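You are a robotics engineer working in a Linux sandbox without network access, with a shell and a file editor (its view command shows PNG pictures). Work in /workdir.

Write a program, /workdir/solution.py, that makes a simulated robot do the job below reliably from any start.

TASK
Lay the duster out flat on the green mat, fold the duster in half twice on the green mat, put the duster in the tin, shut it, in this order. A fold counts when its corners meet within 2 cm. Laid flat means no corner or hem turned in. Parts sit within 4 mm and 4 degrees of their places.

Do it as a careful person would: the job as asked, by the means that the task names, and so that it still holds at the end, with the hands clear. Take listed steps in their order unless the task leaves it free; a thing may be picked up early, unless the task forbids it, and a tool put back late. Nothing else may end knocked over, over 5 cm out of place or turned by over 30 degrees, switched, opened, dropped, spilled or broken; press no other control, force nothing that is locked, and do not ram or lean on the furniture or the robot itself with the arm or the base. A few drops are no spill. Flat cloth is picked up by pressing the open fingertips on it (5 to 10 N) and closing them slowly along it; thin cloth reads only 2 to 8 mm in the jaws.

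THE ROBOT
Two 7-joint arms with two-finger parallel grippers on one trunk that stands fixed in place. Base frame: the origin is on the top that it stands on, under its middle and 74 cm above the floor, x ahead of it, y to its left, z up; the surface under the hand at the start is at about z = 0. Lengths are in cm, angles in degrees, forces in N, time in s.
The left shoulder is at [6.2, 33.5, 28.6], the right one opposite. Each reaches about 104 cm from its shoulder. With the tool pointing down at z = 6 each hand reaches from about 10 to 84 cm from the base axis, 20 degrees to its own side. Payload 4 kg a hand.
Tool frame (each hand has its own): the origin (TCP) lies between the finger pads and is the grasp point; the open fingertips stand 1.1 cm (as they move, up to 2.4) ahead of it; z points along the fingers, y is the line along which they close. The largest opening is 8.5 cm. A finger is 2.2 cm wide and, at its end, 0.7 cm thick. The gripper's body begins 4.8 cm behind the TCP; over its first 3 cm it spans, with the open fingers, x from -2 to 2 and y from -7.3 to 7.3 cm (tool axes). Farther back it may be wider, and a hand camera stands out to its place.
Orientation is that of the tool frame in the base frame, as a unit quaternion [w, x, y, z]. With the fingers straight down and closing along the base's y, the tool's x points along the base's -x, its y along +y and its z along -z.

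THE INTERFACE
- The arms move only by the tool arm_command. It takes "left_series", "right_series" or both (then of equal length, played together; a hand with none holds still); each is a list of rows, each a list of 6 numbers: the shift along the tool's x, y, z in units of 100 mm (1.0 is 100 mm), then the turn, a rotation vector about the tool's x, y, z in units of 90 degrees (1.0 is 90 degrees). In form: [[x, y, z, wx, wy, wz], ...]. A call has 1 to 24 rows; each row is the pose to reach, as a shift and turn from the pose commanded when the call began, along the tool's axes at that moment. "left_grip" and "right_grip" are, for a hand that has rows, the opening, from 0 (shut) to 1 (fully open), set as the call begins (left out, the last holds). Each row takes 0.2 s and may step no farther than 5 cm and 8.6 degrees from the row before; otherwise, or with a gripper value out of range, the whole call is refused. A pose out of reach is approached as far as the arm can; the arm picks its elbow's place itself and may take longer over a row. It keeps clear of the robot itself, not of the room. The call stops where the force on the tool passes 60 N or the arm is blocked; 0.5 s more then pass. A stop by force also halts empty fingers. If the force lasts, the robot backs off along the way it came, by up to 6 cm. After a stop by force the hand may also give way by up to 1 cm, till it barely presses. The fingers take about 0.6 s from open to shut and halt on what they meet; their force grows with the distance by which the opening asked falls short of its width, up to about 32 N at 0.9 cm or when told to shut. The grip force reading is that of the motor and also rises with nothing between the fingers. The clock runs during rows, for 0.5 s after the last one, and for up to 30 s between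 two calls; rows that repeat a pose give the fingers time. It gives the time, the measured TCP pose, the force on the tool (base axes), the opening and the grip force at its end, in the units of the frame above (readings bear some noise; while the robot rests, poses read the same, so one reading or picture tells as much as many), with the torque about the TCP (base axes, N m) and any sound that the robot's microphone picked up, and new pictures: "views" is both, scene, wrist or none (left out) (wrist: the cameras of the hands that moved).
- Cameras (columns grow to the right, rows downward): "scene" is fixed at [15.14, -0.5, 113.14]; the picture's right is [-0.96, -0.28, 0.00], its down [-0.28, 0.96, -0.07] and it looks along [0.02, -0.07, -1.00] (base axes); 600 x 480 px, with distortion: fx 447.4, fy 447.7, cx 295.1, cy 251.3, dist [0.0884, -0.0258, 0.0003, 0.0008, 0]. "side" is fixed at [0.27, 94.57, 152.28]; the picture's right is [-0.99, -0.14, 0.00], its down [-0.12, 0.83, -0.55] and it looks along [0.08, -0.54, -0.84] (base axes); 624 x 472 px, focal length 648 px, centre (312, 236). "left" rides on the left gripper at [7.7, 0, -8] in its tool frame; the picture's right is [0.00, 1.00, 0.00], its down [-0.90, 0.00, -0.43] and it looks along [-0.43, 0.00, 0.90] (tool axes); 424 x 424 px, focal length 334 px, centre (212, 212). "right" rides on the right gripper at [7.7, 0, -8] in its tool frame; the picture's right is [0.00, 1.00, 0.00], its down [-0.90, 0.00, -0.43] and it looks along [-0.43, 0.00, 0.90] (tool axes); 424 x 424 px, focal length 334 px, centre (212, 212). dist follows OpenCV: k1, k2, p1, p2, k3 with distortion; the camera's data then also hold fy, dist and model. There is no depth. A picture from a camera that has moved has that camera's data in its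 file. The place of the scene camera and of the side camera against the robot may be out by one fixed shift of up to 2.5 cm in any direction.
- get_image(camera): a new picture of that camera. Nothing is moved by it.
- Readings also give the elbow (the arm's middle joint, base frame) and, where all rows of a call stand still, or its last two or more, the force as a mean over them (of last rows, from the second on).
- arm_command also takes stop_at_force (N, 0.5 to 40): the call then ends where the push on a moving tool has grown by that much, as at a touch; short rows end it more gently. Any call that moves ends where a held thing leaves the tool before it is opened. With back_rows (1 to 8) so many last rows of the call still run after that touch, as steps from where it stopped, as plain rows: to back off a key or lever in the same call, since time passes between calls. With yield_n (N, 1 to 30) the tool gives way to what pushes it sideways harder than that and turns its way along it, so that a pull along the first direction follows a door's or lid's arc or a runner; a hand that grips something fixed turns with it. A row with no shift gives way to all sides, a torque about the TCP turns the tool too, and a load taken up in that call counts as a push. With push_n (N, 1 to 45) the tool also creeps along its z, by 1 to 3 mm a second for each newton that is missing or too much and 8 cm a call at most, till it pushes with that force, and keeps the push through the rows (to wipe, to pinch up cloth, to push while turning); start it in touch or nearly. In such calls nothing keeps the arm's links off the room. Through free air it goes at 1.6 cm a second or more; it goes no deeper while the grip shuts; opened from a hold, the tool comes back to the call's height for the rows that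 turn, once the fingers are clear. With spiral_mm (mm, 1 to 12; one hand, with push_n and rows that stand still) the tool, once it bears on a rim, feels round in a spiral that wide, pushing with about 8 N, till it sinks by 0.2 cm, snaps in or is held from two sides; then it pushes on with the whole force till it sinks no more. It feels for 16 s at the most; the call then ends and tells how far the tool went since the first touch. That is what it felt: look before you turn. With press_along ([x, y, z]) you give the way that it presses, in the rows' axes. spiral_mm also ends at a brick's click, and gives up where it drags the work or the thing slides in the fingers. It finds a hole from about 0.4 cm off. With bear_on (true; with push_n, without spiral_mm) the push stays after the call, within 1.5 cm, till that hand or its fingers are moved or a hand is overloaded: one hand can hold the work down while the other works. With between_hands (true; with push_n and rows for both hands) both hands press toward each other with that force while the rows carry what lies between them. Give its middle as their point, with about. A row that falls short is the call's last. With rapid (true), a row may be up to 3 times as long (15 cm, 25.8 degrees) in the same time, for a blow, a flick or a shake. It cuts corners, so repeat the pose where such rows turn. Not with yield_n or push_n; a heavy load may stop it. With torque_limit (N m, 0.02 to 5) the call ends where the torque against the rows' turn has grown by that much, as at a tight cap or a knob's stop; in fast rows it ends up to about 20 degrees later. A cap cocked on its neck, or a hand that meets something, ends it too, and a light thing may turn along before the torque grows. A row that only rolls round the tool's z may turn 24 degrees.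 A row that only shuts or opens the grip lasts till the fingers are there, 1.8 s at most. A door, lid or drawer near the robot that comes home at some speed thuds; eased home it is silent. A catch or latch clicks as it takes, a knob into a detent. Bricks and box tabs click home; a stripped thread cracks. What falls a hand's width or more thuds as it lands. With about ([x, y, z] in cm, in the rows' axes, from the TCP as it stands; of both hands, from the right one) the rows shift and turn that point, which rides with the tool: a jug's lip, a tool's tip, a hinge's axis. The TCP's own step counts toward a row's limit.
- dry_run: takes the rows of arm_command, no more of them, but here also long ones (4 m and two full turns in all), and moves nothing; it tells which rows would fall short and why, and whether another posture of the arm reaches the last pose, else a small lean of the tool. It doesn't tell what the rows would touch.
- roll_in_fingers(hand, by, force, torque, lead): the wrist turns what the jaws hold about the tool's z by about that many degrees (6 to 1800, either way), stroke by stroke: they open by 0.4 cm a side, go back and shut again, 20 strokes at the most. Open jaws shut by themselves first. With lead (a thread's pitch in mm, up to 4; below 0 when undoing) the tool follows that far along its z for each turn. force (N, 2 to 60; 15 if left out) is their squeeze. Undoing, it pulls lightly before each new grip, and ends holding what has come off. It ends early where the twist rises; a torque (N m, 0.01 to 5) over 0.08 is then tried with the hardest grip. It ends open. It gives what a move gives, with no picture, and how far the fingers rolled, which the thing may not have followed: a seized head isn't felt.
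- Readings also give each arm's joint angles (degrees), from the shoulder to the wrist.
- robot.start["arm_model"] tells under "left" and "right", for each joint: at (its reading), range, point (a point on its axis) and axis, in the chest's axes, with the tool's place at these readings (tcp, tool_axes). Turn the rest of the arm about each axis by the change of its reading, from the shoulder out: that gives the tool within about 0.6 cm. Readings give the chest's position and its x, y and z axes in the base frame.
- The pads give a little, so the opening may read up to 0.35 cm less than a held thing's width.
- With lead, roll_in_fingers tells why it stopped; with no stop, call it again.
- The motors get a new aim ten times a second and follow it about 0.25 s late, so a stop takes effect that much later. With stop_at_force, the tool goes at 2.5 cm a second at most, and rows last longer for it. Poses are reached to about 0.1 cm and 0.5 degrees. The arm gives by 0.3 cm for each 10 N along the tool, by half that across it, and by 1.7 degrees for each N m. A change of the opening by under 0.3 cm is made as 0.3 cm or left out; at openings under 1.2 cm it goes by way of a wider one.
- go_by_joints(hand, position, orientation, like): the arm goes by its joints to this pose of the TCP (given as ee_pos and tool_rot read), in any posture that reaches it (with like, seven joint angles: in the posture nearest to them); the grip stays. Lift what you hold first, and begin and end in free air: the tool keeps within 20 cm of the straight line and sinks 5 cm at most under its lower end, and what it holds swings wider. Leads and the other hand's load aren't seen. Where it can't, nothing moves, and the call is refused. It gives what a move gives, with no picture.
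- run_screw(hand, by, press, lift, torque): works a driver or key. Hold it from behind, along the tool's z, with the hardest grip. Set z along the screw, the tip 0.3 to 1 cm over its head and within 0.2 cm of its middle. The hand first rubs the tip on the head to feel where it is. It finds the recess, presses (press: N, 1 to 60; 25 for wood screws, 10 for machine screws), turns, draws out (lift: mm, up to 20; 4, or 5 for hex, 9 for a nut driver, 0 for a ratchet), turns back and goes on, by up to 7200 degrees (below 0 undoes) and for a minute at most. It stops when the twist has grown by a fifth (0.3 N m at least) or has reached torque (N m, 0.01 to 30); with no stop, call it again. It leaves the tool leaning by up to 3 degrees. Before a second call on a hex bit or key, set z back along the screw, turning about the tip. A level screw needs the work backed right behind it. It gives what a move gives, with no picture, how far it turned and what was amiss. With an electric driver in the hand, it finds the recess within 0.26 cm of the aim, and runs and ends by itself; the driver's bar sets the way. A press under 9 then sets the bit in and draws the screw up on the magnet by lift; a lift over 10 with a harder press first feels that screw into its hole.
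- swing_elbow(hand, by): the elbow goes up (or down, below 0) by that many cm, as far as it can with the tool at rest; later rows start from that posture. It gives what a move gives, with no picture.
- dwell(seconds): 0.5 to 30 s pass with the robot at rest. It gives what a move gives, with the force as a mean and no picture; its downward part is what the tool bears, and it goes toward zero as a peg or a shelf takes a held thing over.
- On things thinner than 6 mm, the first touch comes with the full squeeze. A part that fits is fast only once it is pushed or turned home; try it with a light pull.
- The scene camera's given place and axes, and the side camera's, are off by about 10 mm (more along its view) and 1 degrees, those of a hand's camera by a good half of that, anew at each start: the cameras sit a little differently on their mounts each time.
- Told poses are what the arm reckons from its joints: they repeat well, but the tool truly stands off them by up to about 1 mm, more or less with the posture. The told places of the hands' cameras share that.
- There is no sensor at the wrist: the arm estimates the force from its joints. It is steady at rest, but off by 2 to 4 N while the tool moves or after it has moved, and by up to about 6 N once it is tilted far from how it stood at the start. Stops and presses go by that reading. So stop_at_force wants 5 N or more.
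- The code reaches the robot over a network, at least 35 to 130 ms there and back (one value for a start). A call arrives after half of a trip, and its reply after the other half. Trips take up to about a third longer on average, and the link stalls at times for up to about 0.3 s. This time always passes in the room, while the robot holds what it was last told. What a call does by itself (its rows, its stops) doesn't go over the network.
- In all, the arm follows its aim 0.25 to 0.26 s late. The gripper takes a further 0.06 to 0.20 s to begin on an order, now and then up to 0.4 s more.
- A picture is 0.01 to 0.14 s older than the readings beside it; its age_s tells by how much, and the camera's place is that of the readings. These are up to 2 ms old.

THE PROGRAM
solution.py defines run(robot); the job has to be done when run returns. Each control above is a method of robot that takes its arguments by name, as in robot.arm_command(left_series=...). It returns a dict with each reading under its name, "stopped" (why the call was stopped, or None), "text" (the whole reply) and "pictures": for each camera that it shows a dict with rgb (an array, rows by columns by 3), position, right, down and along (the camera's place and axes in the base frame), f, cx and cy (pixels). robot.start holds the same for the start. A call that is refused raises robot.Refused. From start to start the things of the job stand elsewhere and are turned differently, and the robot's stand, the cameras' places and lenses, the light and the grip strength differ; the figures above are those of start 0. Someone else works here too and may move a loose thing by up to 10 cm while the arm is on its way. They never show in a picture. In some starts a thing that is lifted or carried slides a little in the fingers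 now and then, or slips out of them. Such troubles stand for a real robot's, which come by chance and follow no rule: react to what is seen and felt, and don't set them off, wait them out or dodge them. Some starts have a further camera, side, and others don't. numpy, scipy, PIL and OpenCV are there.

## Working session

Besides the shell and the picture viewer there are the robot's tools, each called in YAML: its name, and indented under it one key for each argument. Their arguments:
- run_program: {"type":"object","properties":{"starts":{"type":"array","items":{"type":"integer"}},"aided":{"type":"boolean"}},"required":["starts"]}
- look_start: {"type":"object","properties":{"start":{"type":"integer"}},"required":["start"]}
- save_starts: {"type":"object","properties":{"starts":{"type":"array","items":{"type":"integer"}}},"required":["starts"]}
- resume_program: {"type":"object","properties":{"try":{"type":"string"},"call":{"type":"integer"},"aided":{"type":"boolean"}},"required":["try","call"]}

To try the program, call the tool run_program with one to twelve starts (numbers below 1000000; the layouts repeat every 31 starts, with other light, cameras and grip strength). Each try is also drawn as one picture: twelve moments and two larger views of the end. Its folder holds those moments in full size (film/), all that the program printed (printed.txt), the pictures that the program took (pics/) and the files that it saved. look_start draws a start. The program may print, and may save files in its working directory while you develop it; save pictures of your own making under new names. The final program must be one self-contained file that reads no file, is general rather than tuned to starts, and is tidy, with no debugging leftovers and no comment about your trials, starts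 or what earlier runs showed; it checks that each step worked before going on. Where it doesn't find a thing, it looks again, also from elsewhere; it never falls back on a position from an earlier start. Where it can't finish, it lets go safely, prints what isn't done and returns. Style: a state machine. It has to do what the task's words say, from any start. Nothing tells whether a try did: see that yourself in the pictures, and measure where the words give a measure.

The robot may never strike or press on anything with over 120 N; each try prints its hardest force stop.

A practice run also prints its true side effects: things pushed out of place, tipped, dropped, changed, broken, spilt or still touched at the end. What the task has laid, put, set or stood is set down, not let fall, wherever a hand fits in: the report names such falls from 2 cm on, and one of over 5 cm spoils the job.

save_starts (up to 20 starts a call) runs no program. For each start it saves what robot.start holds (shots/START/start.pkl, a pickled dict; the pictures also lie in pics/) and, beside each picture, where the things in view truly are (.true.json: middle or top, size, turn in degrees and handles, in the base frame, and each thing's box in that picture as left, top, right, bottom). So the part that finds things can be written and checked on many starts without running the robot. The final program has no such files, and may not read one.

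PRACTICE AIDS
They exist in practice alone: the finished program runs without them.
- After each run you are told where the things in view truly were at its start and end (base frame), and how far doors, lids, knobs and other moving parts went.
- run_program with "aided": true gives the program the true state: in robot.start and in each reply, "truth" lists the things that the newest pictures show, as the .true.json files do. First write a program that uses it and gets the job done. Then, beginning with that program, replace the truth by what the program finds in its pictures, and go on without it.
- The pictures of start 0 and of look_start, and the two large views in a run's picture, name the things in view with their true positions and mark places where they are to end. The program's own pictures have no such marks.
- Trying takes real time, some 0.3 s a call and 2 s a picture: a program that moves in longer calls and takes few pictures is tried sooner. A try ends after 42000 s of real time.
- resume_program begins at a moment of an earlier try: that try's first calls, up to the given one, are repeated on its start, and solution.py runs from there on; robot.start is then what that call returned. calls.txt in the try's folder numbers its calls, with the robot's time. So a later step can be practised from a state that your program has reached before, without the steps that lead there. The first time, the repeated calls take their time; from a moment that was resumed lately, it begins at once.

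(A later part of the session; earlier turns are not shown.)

run_program:
  starts: [437,438,439,442,443,445,447,451,452,458,459,462]
  aided: true

```text
start 437: the program ran to its end; ended at 935 s after 462 calls; force stops 0; side effects: none; picture: runs/051_start437/film.png
truly, at the start (base frame, cm): duster middle [9.8, -16.3, 1.7], its own corners [[6.0, -12.4, 0.1], [7.4, -27.2, 0.3], [13.6, -26.5, 0.1], [16.1, -3.4, 0.2]], 40% lying open; green mat top [15.0, 17.0, 0.2], turned -90.0 degrees; tin top [40.0, -9.5, 0.4], turned 107.0 degrees; tin middle [40.0, -9.5, 2.5], turned 107.0 degrees; tin lid middle [31.8, -34.5, 1.8], turned 77.0 degrees
truly, at the end (base frame, cm): duster middle [21.8, 18.5, 0.6], its own corners [[9.1, 5.0, 0.9], [35.6, 9.4, 1.1], [35.6, 26.2, 0.1], [9.8, 21.0, 0.3]], 74% lying open; green mat top [15.0, 17.0, 0.2], turned -90.0 degrees; tin top [54.2, -9.5, 0.4], turned 89.0 degrees; tin middle [54.2, -9.5, 2.5], turned 89.0 degrees; tin lid middle [31.8, -34.5, 1.8], turned 77.0 degrees; new screen middle [24.0, 46.5, 1.3], turned -90.0 degrees; screen rest middle [23.5, 46.5, 0.6], turned -90.0 degrees; yellow scrap tray middle [8.0, 45.5, 1.3], turned -90.0 degrees; keypad phone leaflet middle [43.4, 64.0, 13.3], turned -90.0 degrees; red battery cover middle [17.5, 64.0, 2.4], turned -90.0 degrees
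ENOUGH

start 438: the program ran to its end; ended at 1011 s after 503 calls; force stops 0; side effects: none; picture: runs/051_start438/film.png
truly, at the start (base frame, cm): duster middle [9.5, -15.5, 1.7], its own corners [[5.4, -13.0, 0.1], [11.1, -24.6, 0.6], [14.1, -25.8, 0.5], [13.3, -2.4, 0.1]], 39% lying open; green mat top [15.0, 17.0, 0.2], turned -90.0 degrees; tin top [41.3, -15.0, 0.4], turned -140.0 degrees; tin middle [41.3, -15.0, 2.5], turned -140.0 degrees; tin lid middle [27.8, -41.8, 1.8], turned -78.0 degrees
truly, at the end (base frame, cm): duster middle [24.2, 22.2, 0.7], its own corners [[18.3, 28.4, 0.5], [18.0, 28.7, 0.3], [17.7, 28.2, 2.3], [17.8, 28.9, 1.3]], 26% lying open; green mat top [15.0, 17.0, 0.2], turned -90.0 degrees; tin top [47.4, -21.0, 0.4], turned -140.0 degrees; tin middle [47.4, -21.0, 2.5], turned -140.0 degrees; tin lid middle [27.8, -41.8, 1.8], turned -78.0 degrees; new screen middle [24.0, 46.5, 1.3], turned -90.0 degrees; screen rest middle [23.5, 46.5, 0.6], turned -90.0 degrees; yellow scrap tray middle [8.0, 45.5, 1.3], turned -90.0 degrees; red battery cover middle [17.5, 64.0, 2.4], turned -90.0 degrees; inner frame middle [17.5, 64.0, 2.4], turned -90.0 degrees; keypad phone leaflet middle [43.4, 64.0, 13.3], turned -90.0 degrees
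ENOUGH

start 439: the program ran to its end; ended at 948 s after 451 calls; force stops 0; side effects: none; picture: runs/051_start439/film.png
truly, at the start (base frame, cm): duster middle [7.7, -16.3, 1.8], its own corners [[2.5, -15.2, 0.1], [7.8, -26.5, 0.1], [8.5, -26.4, 0.5], [12.1, -3.9, 0.1]], 30% lying open; green mat top [15.0, 17.0, 0.2], turned -90.0 degrees; tin top [45.0, -8.5, 0.4], turned -13.0 degrees; tin middle [45.0, -8.5, 2.5], turned -13.0 degrees; tin lid middle [37.2, -36.5, 1.8], turned -63.0 degrees
truly, at the end (base frame, cm): duster middle [19.2, 13.6, 0.5], its own corners [[32.2, 27.7, 1.4], [32.9, 0.6, 0.9], [6.1, -0.1, 0.8], [5.8, 25.3, 0.3]], 96% lying open; tin top [53.2, -8.6, 0.4], turned 0.0 degrees; tin middle [53.2, -8.6, 2.5], turned 0.0 degrees; tin lid middle [37.2, -36.5, 1.8], turned -63.0 degrees; red battery cover middle [17.5, 64.0, 2.4], turned -90.0 degrees; inner frame middle [17.5, 64.0, 2.4], turned -90.0 degrees; keypad phone leaflet middle [43.4, 64.0, 13.3], turned -90.0 degrees; new screen middle [24.0, 46.5, 1.3], turned -90.0 degrees; screen rest middle [23.5, 46.5, 0.6], turned -90.0 degrees; yellow scrap tray middle [8.0, 45.5, 1.3], turned -90.0 degrees
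ENOUGH

start 442: the program ran to its end; ended at 848 s after 411 calls; force stops 0; side effects: none; picture: runs/051_start442/film.png
truly, at the start (base frame, cm): duster middle [9.6, -16.4, 2.0], its own corners [[4.8, -12.3, 0.2], [8.7, -26.4, 0.5], [11.3, -25.2, 2.4], [14.7, -4.0, 0.2]], 33% lying open; green mat top [15.0, 17.0, 0.2], turned -90.0 degrees; tin top [34.8, -1.2, 0.6], turned 165.0 degrees; tin middle [34.8, -1.2, 2.7], turned 165.0 degrees; tin lid middle [37.7, -36.8, 1.8], turned -156.0 degrees
truly, at the end (base frame, cm): duster middle [24.4, 21.9, 0.7], its own corners [[18.3, 28.3, 0.7], [18.1, 28.5, 0.6], [18.4, 28.3, 1.8], [18.2, 28.6, 1.4]], 26% lying open; green mat top [15.0, 17.0, 0.2], turned -90.0 degrees; tin top [52.9, -1.1, 0.4], turned 180.0 degrees; tin middle [52.9, -1.1, 2.5], turned 180.0 degrees; tin lid middle [37.7, -36.8, 1.8], turned -156.0 degrees; red battery cover middle [17.5, 64.0, 2.4], turned -90.0 degrees; inner frame middle [17.5, 64.0, 2.4], turned -90.0 degrees; keypad phone leaflet middle [43.4, 64.0, 13.3], turned -90.0 degrees; new screen middle [24.0, 46.5, 1.3], turned -90.0 degrees; screen rest middle [23.5, 46.5, 0.6], turned -90.0 degrees; yellow scrap tray middle [8.0, 45.5, 1.3], turned -90.0 degrees
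ENOUGH

start 443: the program ran to its end; ended at 702 s after 307 calls; force stops 0; side effects: pc cloth is still touched; picture: runs/051_start443/film.png
truly, at the start (base frame, cm): duster middle [10.0, -14.5, 1.8], its own corners [[5.1, -11.8, 0.1], [12.5, -23.7, 0.1], [12.6, -24.7, 0.1], [13.1, -2.9, 0.3]], 33% lying open; green mat top [15.0, 17.0, 0.2], turned -90.0 degrees; tin top [43.8, -10.2, 0.4], turned -142.0 degrees; tin middle [43.8, -10.2, 2.5], turned -142.0 degrees; tin lid middle [36.9, -37.2, 1.8], turned -91.0 degrees
truly, at the end (base frame, cm): duster middle [15.6, 15.4, 0.4], its own corners [[5.9, -0.6, 0.3], [-1.5, 24.6, 0.9], [24.9, 32.5, 0.8], [32.8, 6.0, 0.3]], 98% lying open; green mat top [15.0, 17.0, 0.2], turned -90.0 degrees; tin top [54.0, -10.2, 0.4], turned 180.0 degrees; tin middle [54.0, -10.2, 2.5], turned 180.0 degrees; tin lid middle [36.9, -37.2, 1.8], turned -91.0 degrees; red battery cover middle [17.5, 64.0, 2.4], turned -90.0 degrees; inner frame middle [17.5, 64.0, 2.4], turned -90.0 degrees; keypad phone leaflet middle [43.4, 64.0, 13.3], turned -90.0 degrees; new screen middle [24.0, 46.5, 1.3], turned -90.0 degrees; screen rest middle [23.5, 46.5, 0.6], turned -90.0 degrees; yellow scrap tray middle [8.0, 45.5, 1.3], turned -90.0 degrees
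spread: there is no room for the arms
spread: there is no room for the arms
spread: there is no room for the arms
spread: there is no room for the arms
spread: there is no room for the arms
spread: there is no room for the arms
spread: there is no room for the arms
spread: there is no room for the arms
spread: there is no room for the arms
spread: there is no room for the arms
spread: there is no room for the arms
spread: there is no room for the arms
spread: there is no room for the arms
spread: there is no room for the arms
spread: there is no room for the arms
spread: there is no room for the arms
spread: there is no room for the arms
spread: there is no room for the arms
spread: there is no room for the arms
spread: there is no room for the arms
spread: there is no room for the arms
spread: there is no room for the arms
spread: there is no room for the arms
spread: there is no room for the arms
spread: there is no room for the arms
spread: there is no room for the arms
spread: there is no room for the arms
spread: there is no room for the arms
spread: there is no room for the arms
spread: there is no room for the arms
spread: there is no room for the arms
spread: there is no room for the arms
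spread: there is no room for the arms
spread: there is no room for the arms
spread: there is no room for the arms
spread: there is no room for the arms
spread: there is no room for the arms
spread: there is no room for the arms
spread: there is no room for the arms
spread: there is no room for the arms
spread: there is no room for the arms
spread: there is no room for the arms
spread: there is no room for the arms
spread: there is no room for the arms
spread: there is no room for the arms
spread: there is no room for the arms
spread: there is no room for the arms
spread: there is no room for the arms
spread: there is no room for the arms
spread: there is no room for the arms
spread: there is no room for the arms
spread: there is no room for the arms
spread: there is no room for the arms
Not done: laying the duster flat on the mat, folding it twice, putting it in the tin, shutting the tin

start 445: the program ran to its end; ended at 495 s after 297 calls; force stops 0; side effects: none; picture: runs/051_start445/film.png
truly, at the start (base frame, cm): duster middle [7.4, -16.6, 1.5], its own corners [[6.2, -13.6, 0.1], [5.0, -26.4, 2.2], [8.5, -26.6, 0.1], [14.1, -4.7, 0.1]], 35% lying open; green mat top [15.0, 17.0, 0.2], turned -90.0 degrees; tin top [41.4, -9.1, 0.4], turned -145.0 degrees; tin middle [41.4, -9.1, 2.5], turned -145.0 degrees; tin lid middle [32.9, -38.6, 1.8], turned -163.0 degrees
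truly, at the end (base frame, cm): duster middle [49.8, -20.0, 0.8], its own corners [[41.0, -20.0, 1.1], [40.7, -18.3, 1.3], [40.6, -18.9, 1.0], [40.4, -18.8, 0.8]], 27% lying open; green mat top [15.0, 17.0, 0.2], turned -90.0 degrees; tin top [49.5, -19.2, 0.4], turned -145.0 degrees; tin middle [49.5, -19.2, 2.5], turned -145.0 degrees; tin lid middle [32.9, -38.6, 1.8], turned -163.0 degrees; red battery cover middle [17.5, 64.0, 2.4], turned -90.0 degrees; inner frame middle [17.5, 64.0, 2.4], turned -90.0 degrees; keypad phone leaflet middle [43.4, 64.0, 13.3], turned -90.0 degrees; new screen middle [24.0, 46.5, 1.3], turned -90.0 degrees; screen rest middle [23.5, 46.5, 0.6], turned -90.0 degrees; yellow scrap tray middle [8.0, 45.5, 1.3], turned -90.0 degrees
check_tin: the right hand does not get through
check_tin: the right hand does not get through
check_tin: the right hand does not get through
check_tin: the right hand does not get through
check_tin: the right hand does not get through
check_tin: the right hand does not get through
check_tin: the right hand does not get through
check_tin: the right hand does not get through
check_tin: the right hand does not get through
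check_tin: the right hand does not get through
check_tin: the right hand does not get through
check_tin: the right hand does not get through
check_tin: the right hand does not get through
check_tin: the right hand does not get through
check_tin: the right hand does not get through
check_tin: the right hand does not get through
check_tin: the right hand does not get through
check_tin: the right hand does not get through
check_tin: the right hand does not get through
check_tin: the right hand does not get through
check_tin: the right hand does not get through
check_tin: the right hand does not get through
check_tin: the right hand does not get through
check_tin: the right hand does not get through
check_tin: the right hand does not get through
check_tin: the right hand does not get through
check_tin: the right hand does not get through
check_tin: the right hand does not get through
check_tin: the right hand does not get through
check_tin: the right hand does not get through
check_tin: the right hand does not get through
check_tin: the right hand does not get through
check_tin: the right hand does not get through
check_tin: the right hand does not get through
check_tin: the right hand does not get through
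check_tin: the right hand does not get through
check_tin: the right hand does not get through
check_tin: the right hand does not get through
check_tin: the right hand does not get through
check_tin: the right hand does not get through
check_tin: the right hand does not get through
check_tin: the right hand does not get through
check_tin: the right hand does not get through
check_tin: the right hand does not get through
check_tin: the right hand does not get through
check_tin: the right hand does not get through
check_tin: the right hand does not get through
check_tin: the right hand does not get through
Not done: putting it in the tin, shutting the tin

start 447: the program ran to its end; ended at 959 s after 470 calls; force stops 0; side effects: none; picture: runs/051_start447/film.png
truly, at the start (base frame, cm): duster middle [11.0, -14.7, 1.9], its own corners [[5.2, -12.3, 0.1], [7.0, -22.9, 2.4], [15.6, -25.1, 0.7], [14.3, -2.1, 0.1]], 37% lying open; green mat top [15.0, 17.0, 0.2], turned -90.0 degrees; tin top [45.9, -3.6, 0.4], turned 78.0 degrees; tin middle [45.9, -3.6, 2.5], turned 78.0 degrees; tin lid middle [37.1, -37.6, 1.8], turned 18.0 degrees
truly, at the end (base frame, cm): duster middle [16.1, 16.5, 0.5], its own corners [[33.8, 9.4, 0.3], [8.9, -0.6, 2.1], [-0.8, 21.2, 0.3], [22.7, 31.7, 1.2]], 93% lying open; green mat top [15.0, 17.0, 0.2], turned -90.0 degrees; tin top [54.7, 5.6, 0.4], turned 88.0 degrees; tin middle [54.7, 5.6, 2.5], turned 88.0 degrees; tin lid middle [37.1, -37.6, 1.8], turned 18.0 degrees; new screen middle [24.0, 46.5, 1.3], turned -90.0 degrees; screen rest middle [23.5, 46.5, 0.6], turned -90.0 degrees; yellow scrap tray middle [8.0, 45.5, 1.3], turned -90.0 degrees; red battery cover middle [17.5, 64.0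, 2.4], turned -90.0 degrees; inner frame middle [17.5, 64.0, 2.4], turned -90.0 degrees; keypad phone leaflet middle [43.4, 64.0, 13.3], turned -90.0 degrees
stow: the hands were stopped on their way
stow: the duster is not where it was
ENOUGH

start 451: the program ran to its end; ended at 531 s after 331 calls; force stops 0; side effects: none; picture: runs/051_start451/film.png
truly, at the start (base frame, cm): duster middle [5.8, -16.9, 1.6], its own corners [[4.5, -13.2, 0.1], [4.4, -25.8, 0.2], [6.6, -27.1, 0.1], [14.0, -6.1, 0.1]], 34% lying open; green mat top [15.0, 17.0, 0.2], turned -90.0 degrees; tin top [36.8, -12.3, 0.4], turned -82.0 degrees; tin middle [36.8, -12.3, 2.5], turned -82.0 degrees; tin lid middle [41.7, -38.4, 1.8], turned 111.0 degrees
truly, at the end (base frame, cm): duster middle [50.6, -11.1, 1.6], its own corners [[44.0, -17.4, 0.5], [43.8, -16.6, 0.5], [49.5, -16.8, 0.5], [50.6, -14.6, 0.5]], 24% lying open; green mat top [15.0, 17.0, 0.2], turned -90.0 degrees; tin top [52.8, -12.5, 0.4], turned -90.0 degrees; tin middle [52.8, -12.5, 2.5], turned -90.0 degrees; tin lid middle [41.7, -38.4, 1.8], turned 111.0 degrees; red battery cover middle [17.5, 64.0, 2.4], turned -90.0 degrees; inner frame middle [17.5, 64.0, 2.4], turned -90.0 degrees; keypad phone leaflet middle [43.4, 64.0, 13.3], turned -90.0 degrees; new screen middle [24.0, 46.5, 1.3], turned -90.0 degrees; screen rest middle [23.5, 46.5, 0.6], turned -90.0 degrees; yellow scrap tray middle [8.0, 45.5, 1.3], turned -90.0 degrees
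stow: the hands were stopped on their way
stow: the right hand does not get through
stow: the right hand does not get through
stow: the right hand does not get through
stow: the right hand does not get through
stow: the right hand does not get through
stow: the right hand does not get through
stow: the right hand does not get through
stow: the right hand does not get through
stow: the right hand does not get through
stow: the right hand does not get through
stow: the right hand does not get through
stow: the right hand does not get through
stow: the right hand does not get through
stow: the right hand does not get through
stow: the right hand does not get through
stow: the right hand does not get through
stow: the right hand does not get through
stow: the right hand does not get through
stow: the right hand does not get through
stow: the right hand does not get through
stow: the right hand does not get through
stow: the right hand does not get through
stow: the right hand does not get through
stow: the right hand does not get through
stow: the right hand does not get through
stow: the right hand does not get through
stow: the right hand does not get through
stow: the right hand does not get through
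stow: the right hand does not get through
stow: the right hand does not get through
stow: the right hand does not get through
stow: the right hand does not get through
stow: the right hand does not get through
stow: the right hand does not get through
stow: the right hand does not get through
stow: the right hand does not get through
stow: the right hand does not get through
stow: the right hand does not get through
stow: the right hand does not get through
stow: the right hand does not get through
stow: the right hand does not get through
stow: the right hand does not get through
stow: the right hand does not get through
stow: the right hand does not get through
stow: the right hand does not get through
stow: the right hand does not get through
stow: the right hand does not get through
Not done: putting it in the tin, shutting the tin

start 452: the program ran to its end; ended at 933 s after 444 calls; force stops 0; side effects: none; picture: runs/051_start452/film.png
truly, at the start (base frame, cm): duster middle [5.9, -16.4, 1.6], its own corners [[1.4, -11.7, 0.1], [3.3, -25.5, 0.5], [10.5, -27.0, 2.5], [10.3, -3.1, 0.1]], 38% lying open; green mat top [15.0, 17.0, 0.2], turned -90.0 degrees; tin top [48.5, 1.0, 0.4], turned -90.0 degrees; tin middle [48.5, 1.0, 2.5], turned -90.0 degrees; tin lid middle [31.1, -39.0, 1.8], turned -119.0 degrees
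truly, at the end (base frame, cm): duster middle [25.0, 7.4, 0.4], its own corners [[35.7, 23.2, 1.3], [9.3, 18.3, 1.2], [14.1, -8.3, 0.1], [38.7, -1.3, 1.1]], 95% lying open; green mat top [15.0, 17.0, 0.2], turned -90.0 degrees; tin top [54.5, 1.2, 0.4], turned -90.0 degrees; tin middle [54.5, 1.2, 2.5], turned -90.0 degrees; tin lid middle [31.1, -39.0, 1.8], turned -119.0 degrees; red battery cover middle [17.5, 64.0, 2.4], turned -90.0 degrees; inner frame middle [17.5, 64.0, 2.4], turned -90.0 degrees; keypad phone leaflet middle [43.4, 64.0, 13.3], turned -90.0 degrees; new screen middle [24.0, 46.5, 1.3], turned -90.0 degrees; screen rest middle [23.5, 46.5, 0.6], turned -90.0 degrees; yellow scrap tray middle [8.0, 45.5, 1.3], turned -90.0 degrees
stow: the hands were stopped on their way
ENOUGH

start 458: the program ran to its end; ended at 977 s after 461 calls; force stops 0; side effects: none; picture: runs/051_start458/film.png
truly, at the start (base frame, cm): duster middle [4.0, -18.0, 2.1], its own corners [[-0.3, -13.9, 0.1], [-0.1, -26.7, 0.2], [2.4, -25.2, 2.5], [12.0, -6.0, 0.2]], 32% lying open; green mat top [15.0, 17.0, 0.2], turned -90.0 degrees; tin top [43.0, -10.1, 0.4], turned -34.0 degrees; tin middle [43.0, -10.1, 2.5], turned -34.0 degrees; tin lid middle [40.7, -40.4, 1.8], turned -155.0 degrees
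truly, at the end (base frame, cm): duster middle [24.0, 15.0, 0.5], its own corners [[17.7, 28.6, 1.6], [18.1, 1.0, 1.5], [17.9, 1.2, 1.2], [17.6, 28.8, 0.3]], 50% lying open; green mat top [15.0, 17.0, 0.2], turned -90.0 degrees; tin top [51.0, -18.2, 0.4], turned -35.0 degrees; tin middle [51.0, -18.2, 2.5], turned -35.0 degrees; tin lid middle [40.7, -40.4, 1.8], turned -155.0 degrees; new screen middle [24.0, 46.5, 1.3], turned -90.0 degrees; screen rest middle [23.5, 46.5, 0.6], turned -90.0 degrees; yellow scrap tray middle [8.0, 45.5, 1.3], turned -90.0 degrees; keypad phone leaflet middle [43.4, 64.0, 13.3], turned -90.0 degrees; red battery cover middle [17.5, 64.0, 2.4], turned -90.0 degrees
spread: the left hand does not get through
ENOUGH

start 459: the program ran to its end; ended at 555 s after 355 calls; force stops 0; side effects: none; picture: runs/051_start459/film.png
truly, at the start (base frame, cm): duster middle [9.7, -16.0, 1.7], its own corners [[5.2, -14.0, 0.1], [11.4, -25.3, 0.6], [14.9, -25.4, 0.1], [15.5, -3.2, 0.4]], 38% lying open; green mat top [15.0, 17.0, 0.2], turned -90.0 degrees; tin top [32.7, -11.6, 0.4], turned 98.0 degrees; tin middle [32.7, -11.6, 2.5], turned 98.0 degrees; tin lid middle [40.5, -36.8, 1.8], turned 87.0 degrees
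truly, at the end (base frame, cm): duster middle [50.2, -9.5, 2.1], its own corners [[46.8, -14.7, 0.5], [46.0, -13.6, 0.5], [46.5, -14.2, 0.5], [51.1, -13.0, 0.5]], 16% lying open; green mat top [15.0, 17.0, 0.2], turned -90.0 degrees; tin top [54.9, -11.7, 0.4], turned 90.0 degrees; tin middle [54.9, -11.7, 2.5], turned 90.0 degrees; tin lid middle [40.5, -36.8, 1.8], turned 87.0 degrees; red battery cover middle [17.5, 64.0, 2.4], turned -90.0 degrees; inner frame middle [17.5, 64.0, 2.4], turned -90.0 degrees; keypad phone leaflet middle [43.4, 64.0, 13.3], turned -90.0 degrees; new screen middle [24.0, 46.5, 1.3], turned -90.0 degrees; screen rest middle [23.5, 46.5, 0.6], turned -90.0 degrees; yellow scrap tray middle [8.0, 45.5, 1.3], turned -90.0 degrees
stow: the hands were stopped on their way
stow: the right hand does not get through
stow: the right hand does not get through
stow: the right hand does not get through
stow: the right hand does not get through
stow: the right hand does not get through
stow: the right hand does not get through
stow: the right hand does not get through
stow: the right hand does not get through
stow: the right hand does not get through
stow: the right hand does not get through
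stow: the right hand does not get through
stow: the right hand does not get through
stow: the right hand does not get through
stow: the right hand does not get through
stow: the right hand does not get through
stow: the right hand does not get through
stow: the right hand does not get through
stow: the right hand does not get through
stow: the right hand does not get through
stow: the right hand does not get through
stow: the right hand does not get through
stow: the right hand does not get through
stow: the right hand does not get through
stow: the right hand does not get through
stow: the right hand does not get through
stow: the right hand does not get through
stow: the right hand does not get through
stow: the right hand does not get through
stow: the right hand does not get through
stow: the right hand does not get through
stow: the right hand does not get through
stow: the right hand does not get through
stow: the right hand does not get through
stow: the right hand does not get through
stow: the right hand does not get through
stow: the right hand does not get through
stow: the right hand does not get through
stow: the right hand does not get through
stow: the right hand does not get through
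stow: the right hand does not get through
stow: the right hand does not get through
stow: the right hand does not get through
stow: the right hand does not get through
stow: the right hand does not get through
stow: the right hand does not get through
stow: the right hand does not get through
stow: the right hand does not get through
Not done: putting it in the tin, shutting the tin

start 462: the program ran to its end; ended at 950 s after 435 calls; force stops 0; side effects: none; picture: runs/051_start462/film.png
truly, at the start (base frame, cm): duster middle [6.7, -14.5, 1.7], its own corners [[2.6, -13.0, 0.1], [7.7, -24.1, 0.1], [9.5, -24.4, 0.1], [14.7, -2.1, 0.3]], 38% lying open; green mat top [15.0, 17.0, 0.2], turned -90.0 degrees; tin top [42.9, -3.5, 0.4], turned -30.0 degrees; tin middle [42.9, -3.5, 2.5], turned -30.0 degrees; tin lid middle [36.4, -35.2, 1.8], turned -154.0 degrees
truly, at the end (base frame, cm): duster middle [26.5, 14.6, 0.9], its own corners [[26.4, 7.0, 0.4], [32.7, 28.8, 1.3], [27.3, 12.1, 0.3], [19.8, -1.3, 1.7]], 56% lying open; green mat top [15.0, 17.0, 0.2], turned -90.0 degrees; tin top [53.1, -3.4, 0.4], turned 0.0 degrees; tin middle [53.1, -3.4, 2.5], turned 0.0 degrees; tin lid middle [36.4, -35.2, 1.8], turned -154.0 degrees; new screen middle [24.0, 46.5, 1.3], turned -90.0 degrees; screen rest middle [23.5, 46.5, 0.6], turned -90.0 degrees; red battery cover middle [17.5, 64.0, 2.4], turned -90.0 degrees; inner frame middle [17.5, 64.0, 2.4], turned -90.0 degrees; yellow scrap tray middle [8.0, 45.5, 1.3], turned -90.0 degrees; keypad phone leaflet middle [43.4, 64.0, 13.3], turned -90.0 degrees
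ENOUGH
```

```bash
cd /workdir; python3 t19.py 051 | sed 's/  */ /g' | cut -c1-260; python3 t42.py 051 | cut -c1-150; for s in 437 438 439 442 443 445 447 451 452 458 459 462; do echo "== $s $(grep -E "^STATE|^>> (drag|lay|smooth|place|rub_out)|^PRINT" runs/051_start$s/log.txt | awk '/^STATE/{if($2!=p)printf "%s@%d ",$2,$7; p=$2; next} /^PRINT/{printf "! "; next} {printf "%s ",toupper(substr($2,1,2))}' | sed 's/\(! \)\{4,\}/!!!! /' | cut -c1-420)"; done
```

```text
437 f1 [ 0.0 -0.2][ 0.0 -0.3] | fol 7.3 [ 0.2 6.6][ 0.6 7.0][-0.1 -0.3] z0.7 | f1 [ 0.3 -0.4][ 0.1 -1.0] | fol 24.6 [ 5.4 -22.4][ 3.5 2.1][-0.1 -2.1] z1.7
438 S1 f1 [ 0.0 -0.4][ 0.2 -0.2] | fol 1.4 [ 0.1 -0.5][-0.1 0.6][ 0.2 -0.4] z1.1 | tin 5.8 [-3.0 -4.5][-2.7 -3.2][-3.3 -4.8] at[-3.8 8.8] | f1 [ 0.7 0.4][ 0.2 -0.6]
439 S2 f1 [ 0.1 -0.4][ 0.0 -0.1] | fol 0.8 [ 0.2 -0.5][ 0.2 0.3][ 0.0 -0.2] z0.5 | tin 1.4 [-0.0 -1.2][ 0.4 0.1][ 0.0 0.0] at[-7.2 7.4]
442 S0 f1 [ 0.3 0.0][-0.2 -0.2] | fol 1.0 [-0.3 -0.7][-0.1 -0.3][ 0.0 -0.4] z0.6 | tin 1.7 [-0.8 -1.5][-0.3 -0.1][-0.2 -0.3] at[-6.9 6.4] | f1 [-0.1 0.6][ 0.3 0.2] | fol 1.3 [ 0.3 -0.2][ 0.1 0.1][ 0.2 -0.2] z1.2
443 
445 S2 f1 [ 0.2 0.0][-0.3 -0.2] | fol 1.0 [-0.2 -0.9][-0.1 -0.2][ 0.0 -0.4] z0.5
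447 S0 f1 [ 0.2 0.2][ 0.4 -0.3] | fol 2.6 [ 0.2 -0.6][ 0.0 0.3][ 0.1 -0.4] z2.5 | tin 8.8 [-4.3 7.1][-4.1 7.8][-5.8 6.0] at[-0.9 1.2]
451 S1 f1 [ 0.2 -0.2][-0.1 -0.2] | fol 1.4 [ 0.1 -0.4][-0.1 0.3][-0.1 -0.2] z1.3
452 S2 f1 [ 0.1 0.0][ 0.2 -0.1] | fol 1.7 [-0.4 -0.8][ 0.1 0.2][ 0.0 -0.2] z1.5
458 S0 f1 [ 0.0 0.1][ 0.4 -0.4] | fol 0.8 [-0.1 -0.5][-0.2 0.0][ 0.2 -0.4] z0.6 | tin 1.1 [ 0.3 -0.9][ 0.4 0.0][-0.3 -0.3] at[-6.6 6.8]
459 S1 f1 [ 0.1 -0.1][-0.3 -0.3] | fol 0.8 [-0.3 -0.3][-0.3 0.3][-0.1 -0.4] z0.7
462 S2 f1 [ 0.3 0.0][ 0.0 -0.2] | fol 0.9 [ 0.4 -0.2][ 0.1 0.3][ 0.0 -0.2] z0.8 | tin 1.3 [ 0.5 -0.9][ 0.7 0.3][-0.1 -0.1] at[-7.4 6.6] | f1 [ 1.0 -1.2][ 0.7 -2.1] | fol 4.0 [ 1.1 -0.4][ 1.6 1.7][-0.1 -1.8] z0.9
051 438 S1 o7.5 p22.0 tilt4.2 w [0.48] 0.44 chg 5.4 in -0.2 -0.4 -0.4 -0.6 -0.4 -0.5 -0.2 -0.2 -0.3 -0.2 z 1.62 1.92 2.01 2.23 2.42 2.53 2.63 2.69 2.7
051 439 S2 o5.7 p22.0 tilt5.4 w [1.08] 1.08 chg 0.8 in -0.3 -0.7 -0.6 -0.5 -0.2 -0.1 -0.1 z 2.29 2.38 2.43 2.61 2.69 2.71 2.72 2.83
051 442 S0 o7.5 p15.0 tilt4.2 w [0.53] 0.53 chg 1.0 in -0.4 -0.3 -0.5 -0.5 -0.4 -0.3 -0.1 +0.0 +0.2 -0.1 z 1.89 1.98 2.21 2.37 2.54 2.62 2.71 2.72 2.7
051 445 S2 o5.7 p22.0 tilt5.4 w [0.72] 0.72 chg 0.9 in -0.3 -0.5 -0.5 -0.4 -0.3 -0.1 +0.1 z 2.31 2.41 2.52 2.64 2.71 2.73 2.77 3.15
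051 458 S0 o7.5 p15.0 tilt4.2 w [0.91] 0.88 chg 0.5 in -0.3 -0.5 -0.5 -0.5 -0.3 +0.2 -0.1 -0.1 +0.1 -0.0 z 1.70 1.91 2.10 2.30 2.41 2.54 2.62 2.68 2.7
051 462 S2 o5.7 p22.0 tilt5.4 w [0.92] 0.92 chg 0.6 in -0.3 -0.7 -0.5 -0.3 -0.0 -0.1 -0.1 z 2.29 2.42 2.49 2.62 2.69 2.71 2.74 2.85
== 437 find_things@0 make_room@57 spread@78 DR LA RU PL fold_once@265 fold_twice@318 check_folds@408 unfold@411 DR spread@447 LA LA RU PL RU PL fold_once@696 fold_twice@747 check_folds@838 unfold@841 DR spread@875 LA ! 
== 438 find_things@0 make_room@56 spread@76 DR LA PL fold_once@231 fold_twice@281 check_folds@372 stow@375 check_tin@423 unfold@430 DR spread@467 LA LA LA LA LA PL fold_once@868 fold_twice@920 ! 
== 439 find_things@0 make_room@57 spread@76 DR LA PL fold_once@227 fold_twice@276 check_folds@366 stow@371 check_tin@426 unfold@428 DR spread@471 LA LA LA LA SM SM SM RU PL ! 
== 442 find_things@0 make_room@56 spread@79 DR LA PL fold_once@244 fold_twice@298 check_folds@391 stow@394 check_tin@442 unfold@444 DR spread@486 LA LA RU PL fold_once@699 fold_twice@753 check_folds@845 ! 
== 443 find_things@0 make_room@55 spread@75 DR LA RU PL RU !!!! 
== 445 find_things@0 make_room@57 spread@77 DR LA SM fold_once@225 fold_twice@276 check_folds@367 stow@370 check_tin@414 !!!! 
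== 447 find_things@0 make_room@58 spread@80 DR LA PL fold_once@234 fold_twice@287 check_folds@379 stow@382 ! ! check_tin@516 unfold@519 DR spread@564 LA LA LA SM RU RU RU PL SM PL ! 
== 451 find_things@0 make_room@56 spread@100 DR LA PL fold_once@248 fold_twice@298 check_folds@388 stow@392 !!!! 
== 452 find_things@0 make_room@56 spread@77 DR LA PL fold_once@238 fold_twice@290 check_folds@382 stow@385 ! make_room@450 spread@452 DR LA LA LA LA LA SM RU ! 
== 458 find_things@0 make_room@58 spread@79 DR LA PL fold_once@244 fold_twice@300 check_folds@391 stow@394 check_tin@446 unfold@448 DR spread@490 LA LA ! LA SM LA SM LA SM PL fold_once@924 ! 
== 459 find_things@0 make_room@57 spread@96 DR LA PL fold_once@255 fold_twice@304 check_folds@397 stow@400 !!!! 
== 462 find_things@0 make_room@58 spread@78 DR LA PL RU fold_once@284 fold_twice@343 check_folds@437 stow@440 check_tin@485 unfold@488 DR spread@530 LA LA PL PL fold_once@745 fold_twice@804 check_folds@900 unfold@905 DR ! 
```

```bash
cd /workdir; for s in 443 445 451; do echo == $s; n=$(grep -n -m1 "^PRINT" runs/051_start$s/log.txt | cut -d: -f1); sed -n "$((n-14)),$((n+16))p" runs/051_start$s/log.txt | grep -v "^    [BT]" | cut -c1-230; done
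```

```text
== 443
== hover [. right [8.7, -0.0, 0.9, -4.6, 31.9, -2.6] 0.60] -> Outline(a0.092 open0.46 [Tip([7.6, -1.3] 76 q0.98)])
== differs [] -> False
  margin 0.1 at 0 of 5 {'right': [9.0, -0.0, 2.0, -5.0, 32.0, -3.0]}
145 arm_ t=298.1 real=741 {'right_grip': 0.07058823529411765}  
    r [9.95, -0.09, 3.76] F [-2.1, 1.3, -0.1] w 0.67 0.0 q [58, 42, 2, 121, -44, 44, -22] e [21, -10, 60]
146 arm_ t=299.4 real=745 {'stop_at_force': 5} stopped in row 4 (right hand): the force on the tool changed by as much as was asked; the commanded pose now l 
    r [9.95, -0.03, 2.98] F [1.0, 0.2, 3.8] w 0.67 0.1 q [58, 43, 1, 121, -45, 42, -21] e [22, -9, 59]
147 arm_ t=300.4 real=749 {'push_n': 4.9}  
    r [9.99, -0.06, 2.96] F [-0.3, 1.3, 5.2] M [0.05, -0.09, 0.1] w 0.7 0.9 q [58, 43, 1, 121, -45, 42, -21] e [22, -9, 59]
  margin -0.2 at 2 of 3 {'right': [7.0, -1.0, 1.0, -5.0, 32.0, -3.0]}
148 arm_ t=302.0 real=756 {'push_n': 4.9}  
    r [7.87, -1.27, 2.96] F [1.0, -0.1, 3.3] M [-0.01, 0.06, 0.11] w 0.59 0.0 q [58, 42, -1, 125, -48, 39, -19] e [21, -9, 60]
PRINT spread: there is no room for the arms
>> let_go [.]
149 arm_ t=303.7 real=762 {'left_grip': 0.29411764705882354}  
    l [20.1, 61.92, 33.44] F [0.0, 1.2, -0.4] w 2.33 0.1 q [-129, 31, -100, 98, 31, 88, -34] e [-8, 49, 65]
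  margin -0.2 at 0 of 1 {'right': [7.0, -1.0, 1.0, -5.0, 32.0, -3.0]}
150 arm_ t=304.9 real=766 {'right_grip': 0.29411764705882354}  
    r [7.9, -1.25, 2.95] F [1.3, 0.8, 1.8] w 2.52 0.1 q [58, 42, -1, 125, -48, 38, -19] e [21, -9, 60]
  margin -0.2 at 0 of 2 {'left': [20.0, 62.0, 31.0, 60.0, 0.0, -0.0], 'right': [7.0, -1.0, 1.0, -5.0, 32.0, -3.0]}
151 arm_ t=306.4 real=773 {'views': 'both', 'left_grip': 0.47058823529411764, 'right_grip': 0.47058823529411764}  
    l [20.11, 61.92, 33.44] F [-0.2, 1.1, -0.3] w 4.03 0.1 q [-129, 31, -100, 98, 31, 88, -34] e [-8, 49, 65]
    r [7.89, -1.25, 2.95] F [1.1, 1.0, 1.6] w 4.0 0.0 q [58, 42, -1, 125, -48, 38, -19] e [21, -9, 60]
STATE spread after call 151 t 306.4
PRINT spread: there is no room for the arms
>> let_go [.]
== 445
    r [51.1, -21.25, 3.94] F [-2.9, -0.6, 0.2] w 0.68 28.8 q [-11, 60, -62, 106, -103, -70, 131] e [42, -41, 50]
199 arm_ t=413.5 real=1983 {'views': 'both', 'right_grip': 0.3623529411764706}  
    r [51.8, -22.22, 4.21] F [-1.7, -0.8, 0.5] w 3.08 0.1 q [-12, 60, -62, 105, -103, -70, 132] e [41, -42, 50]
200 arm_ t=414.8 real=1991 {}  
    r [51.8, -22.19, 14.26] F [-0.8, -0.7, 0.6] w 3.08 0.0 q [-16, 51, -70, 100, -114, -77, 142] e [37, -43, 55]
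STATE check_tin after call 200 t 414.8
201 arm_ t=415.8 real=1992 {}  
    r [51.83, -22.18, 18.21] F [-0.9, -2.3, 0.4] w 3.08 0.1 q [-17, 48, -73, 97, -117, -81, 145] e [35, -43, 57]
PRINT check_tin: the right hand does not get through
>> let_go [.]
202 arm_ t=416.6 real=1994 {'left_grip': 0.29411764705882354}  
    l [20.02, 62.03, 33.33] F [0.6, -0.4, -1.2] w 2.36 0.2 q [-46, 2, 20, 100, -1, 78, 6] e [6, 34, 71]
203 arm_ t=417.4 real=1995 {'right_grip': 0.3623529411764706}  
    r [51.83, -22.17, 18.13] F [-1.4, -2.4, 0.7] w 3.08 0.2 q [-17, 49, -73, 97, -117, -81, 145] e [36, -43, 57]
STATE check_tin after call 203 t 417.4
PRINT check_tin: the right hand does not get through
>> let_go [.]
204 arm_ t=418.4 real=1996 {'left_grip': 0.29411764705882354}  
    l [20.02, 62.03, 33.33] F [0.6, -0.5, -1.1] w 2.36 0.1 q [-46, 2, 20, 100, -1, 78, 6] e [6, 34, 71]
205 arm_ t=419.2 real=1998 {'right_grip': 0.3623529411764706}  
    r [51.83, -22.17, 18.13] F [-1.4, -2.4, 0.7] w 3.08 0.1 q [-17, 49, -73, 97, -117, -81, 145] e [36, -43, 57]
STATE check_tin after call 205 t 419.2
PRINT check_tin: the right hand does not get through
>> let_go [.]
206 arm_ t=420.0 real=1999 {'left_grip': 0.29411764705882354}  
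== 451
== pinch [. right [24.3, 17.4, 0.5, -1.1, -0.1, -4.2] 7.50 22.00 88.93] -> True
  margin 6.6 at 0 of 9 {'right': [25.0, 24.0, 19.0, -1.0, 0.0, 0.0]}
205 arm_ t=421.6 real=1817 {'views': 'both'}  
    r [24.64, 23.78, 21.33] F [-0.1, -1.4, -2.1] w 0.4 28.9 q [49, 56, -61, 58, -134, -88, 82] e [29, -7, 53]
  margin 9.0 at 18 of 19 {'right': [49.0, -13.0, 19.0, 90.0, -0.0, 0.0]}
206 arm_ t=426.0 real=1865 {'views': 'both'}  ['right hand out of reach, approached as far as the arm can: row 18 (row 18: joint 6, 7 at its end (1 is at the shoulder); short by 0.5 cm and 1.0 degrees)']
    r [47.4, -10.34, 21.59] F [-1.1, 0.2, 1.0] w 0.4 28.4 q [-5, 78, -118, 88, -102, -118, 175] e [47, -38, 37]
PRINT stow: the hands were stopped on their way
>> let_go [.]
207 arm_ t=426.8 real=1874 {'left_grip': 0.29411764705882354}  
    l [20.04, 61.97, 33.32] F [-0.5, -1.1, -1.0] w 2.35 0.0 q [-44, 1, 21, 100, 0, 78, 5] e [6, 34, 71]
>> trail [. right -104.96]
  margin 2.8 at 41 of 44 {'right': [31.0, 28.0, 1.0, 92.0, 0.0, 0.0]}
208 arm_ t=427.6 real=1883 {}  ['right hand out of reach, approached as far as the arm can: row 1 (row 1: joint 6, 7 at its end (1 is at the shoulder); short by 1.1 cm and 0.0 degrees)']
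    r [47.21, -10.18, 22.76] F [-0.3, -1.7, -2.1] w 0.4 28.6 q [-4, 77, -118, 87, -102, -118, 175] e [47, -38, 39]
209 arm_ t=429.0 real=1895 {'views': 'both', 'left_grip': 0.47058823529411764, 'right_grip': 0.47058823529411764}  
    l [20.05, 61.97, 33.31] F [-0.4, -1.2, -1.0] w 3.97 0.0 q [-44, 1, 21, 100, 0, 78, 5] e [6, 34, 71]
    r [47.21, -10.19, 22.76] F [-0.3, -1.3, -1.8] w 3.99 0.0 q [-5, 77, -118, 87, -102, -118, 175] e [47, -38, 39]
STATE stow after call 209 t 429.0
210 arm_ t=429.9 real=1897 {'right_grip': 1.0}  ['right hand out of reach, approached as far as the arm can: row 1 (row 1: joint 6, 7 at its end (1 is at the shoulder); short by 2.7 cm and 3.0 degrees)']
    r [47.28, -10.33, 23.03] F [-0.2, -1.4, -0.4] w 8.48 0.1 q [-5, 77, -118, 87, -103, -118, 175] e [47, -38, 39]
```

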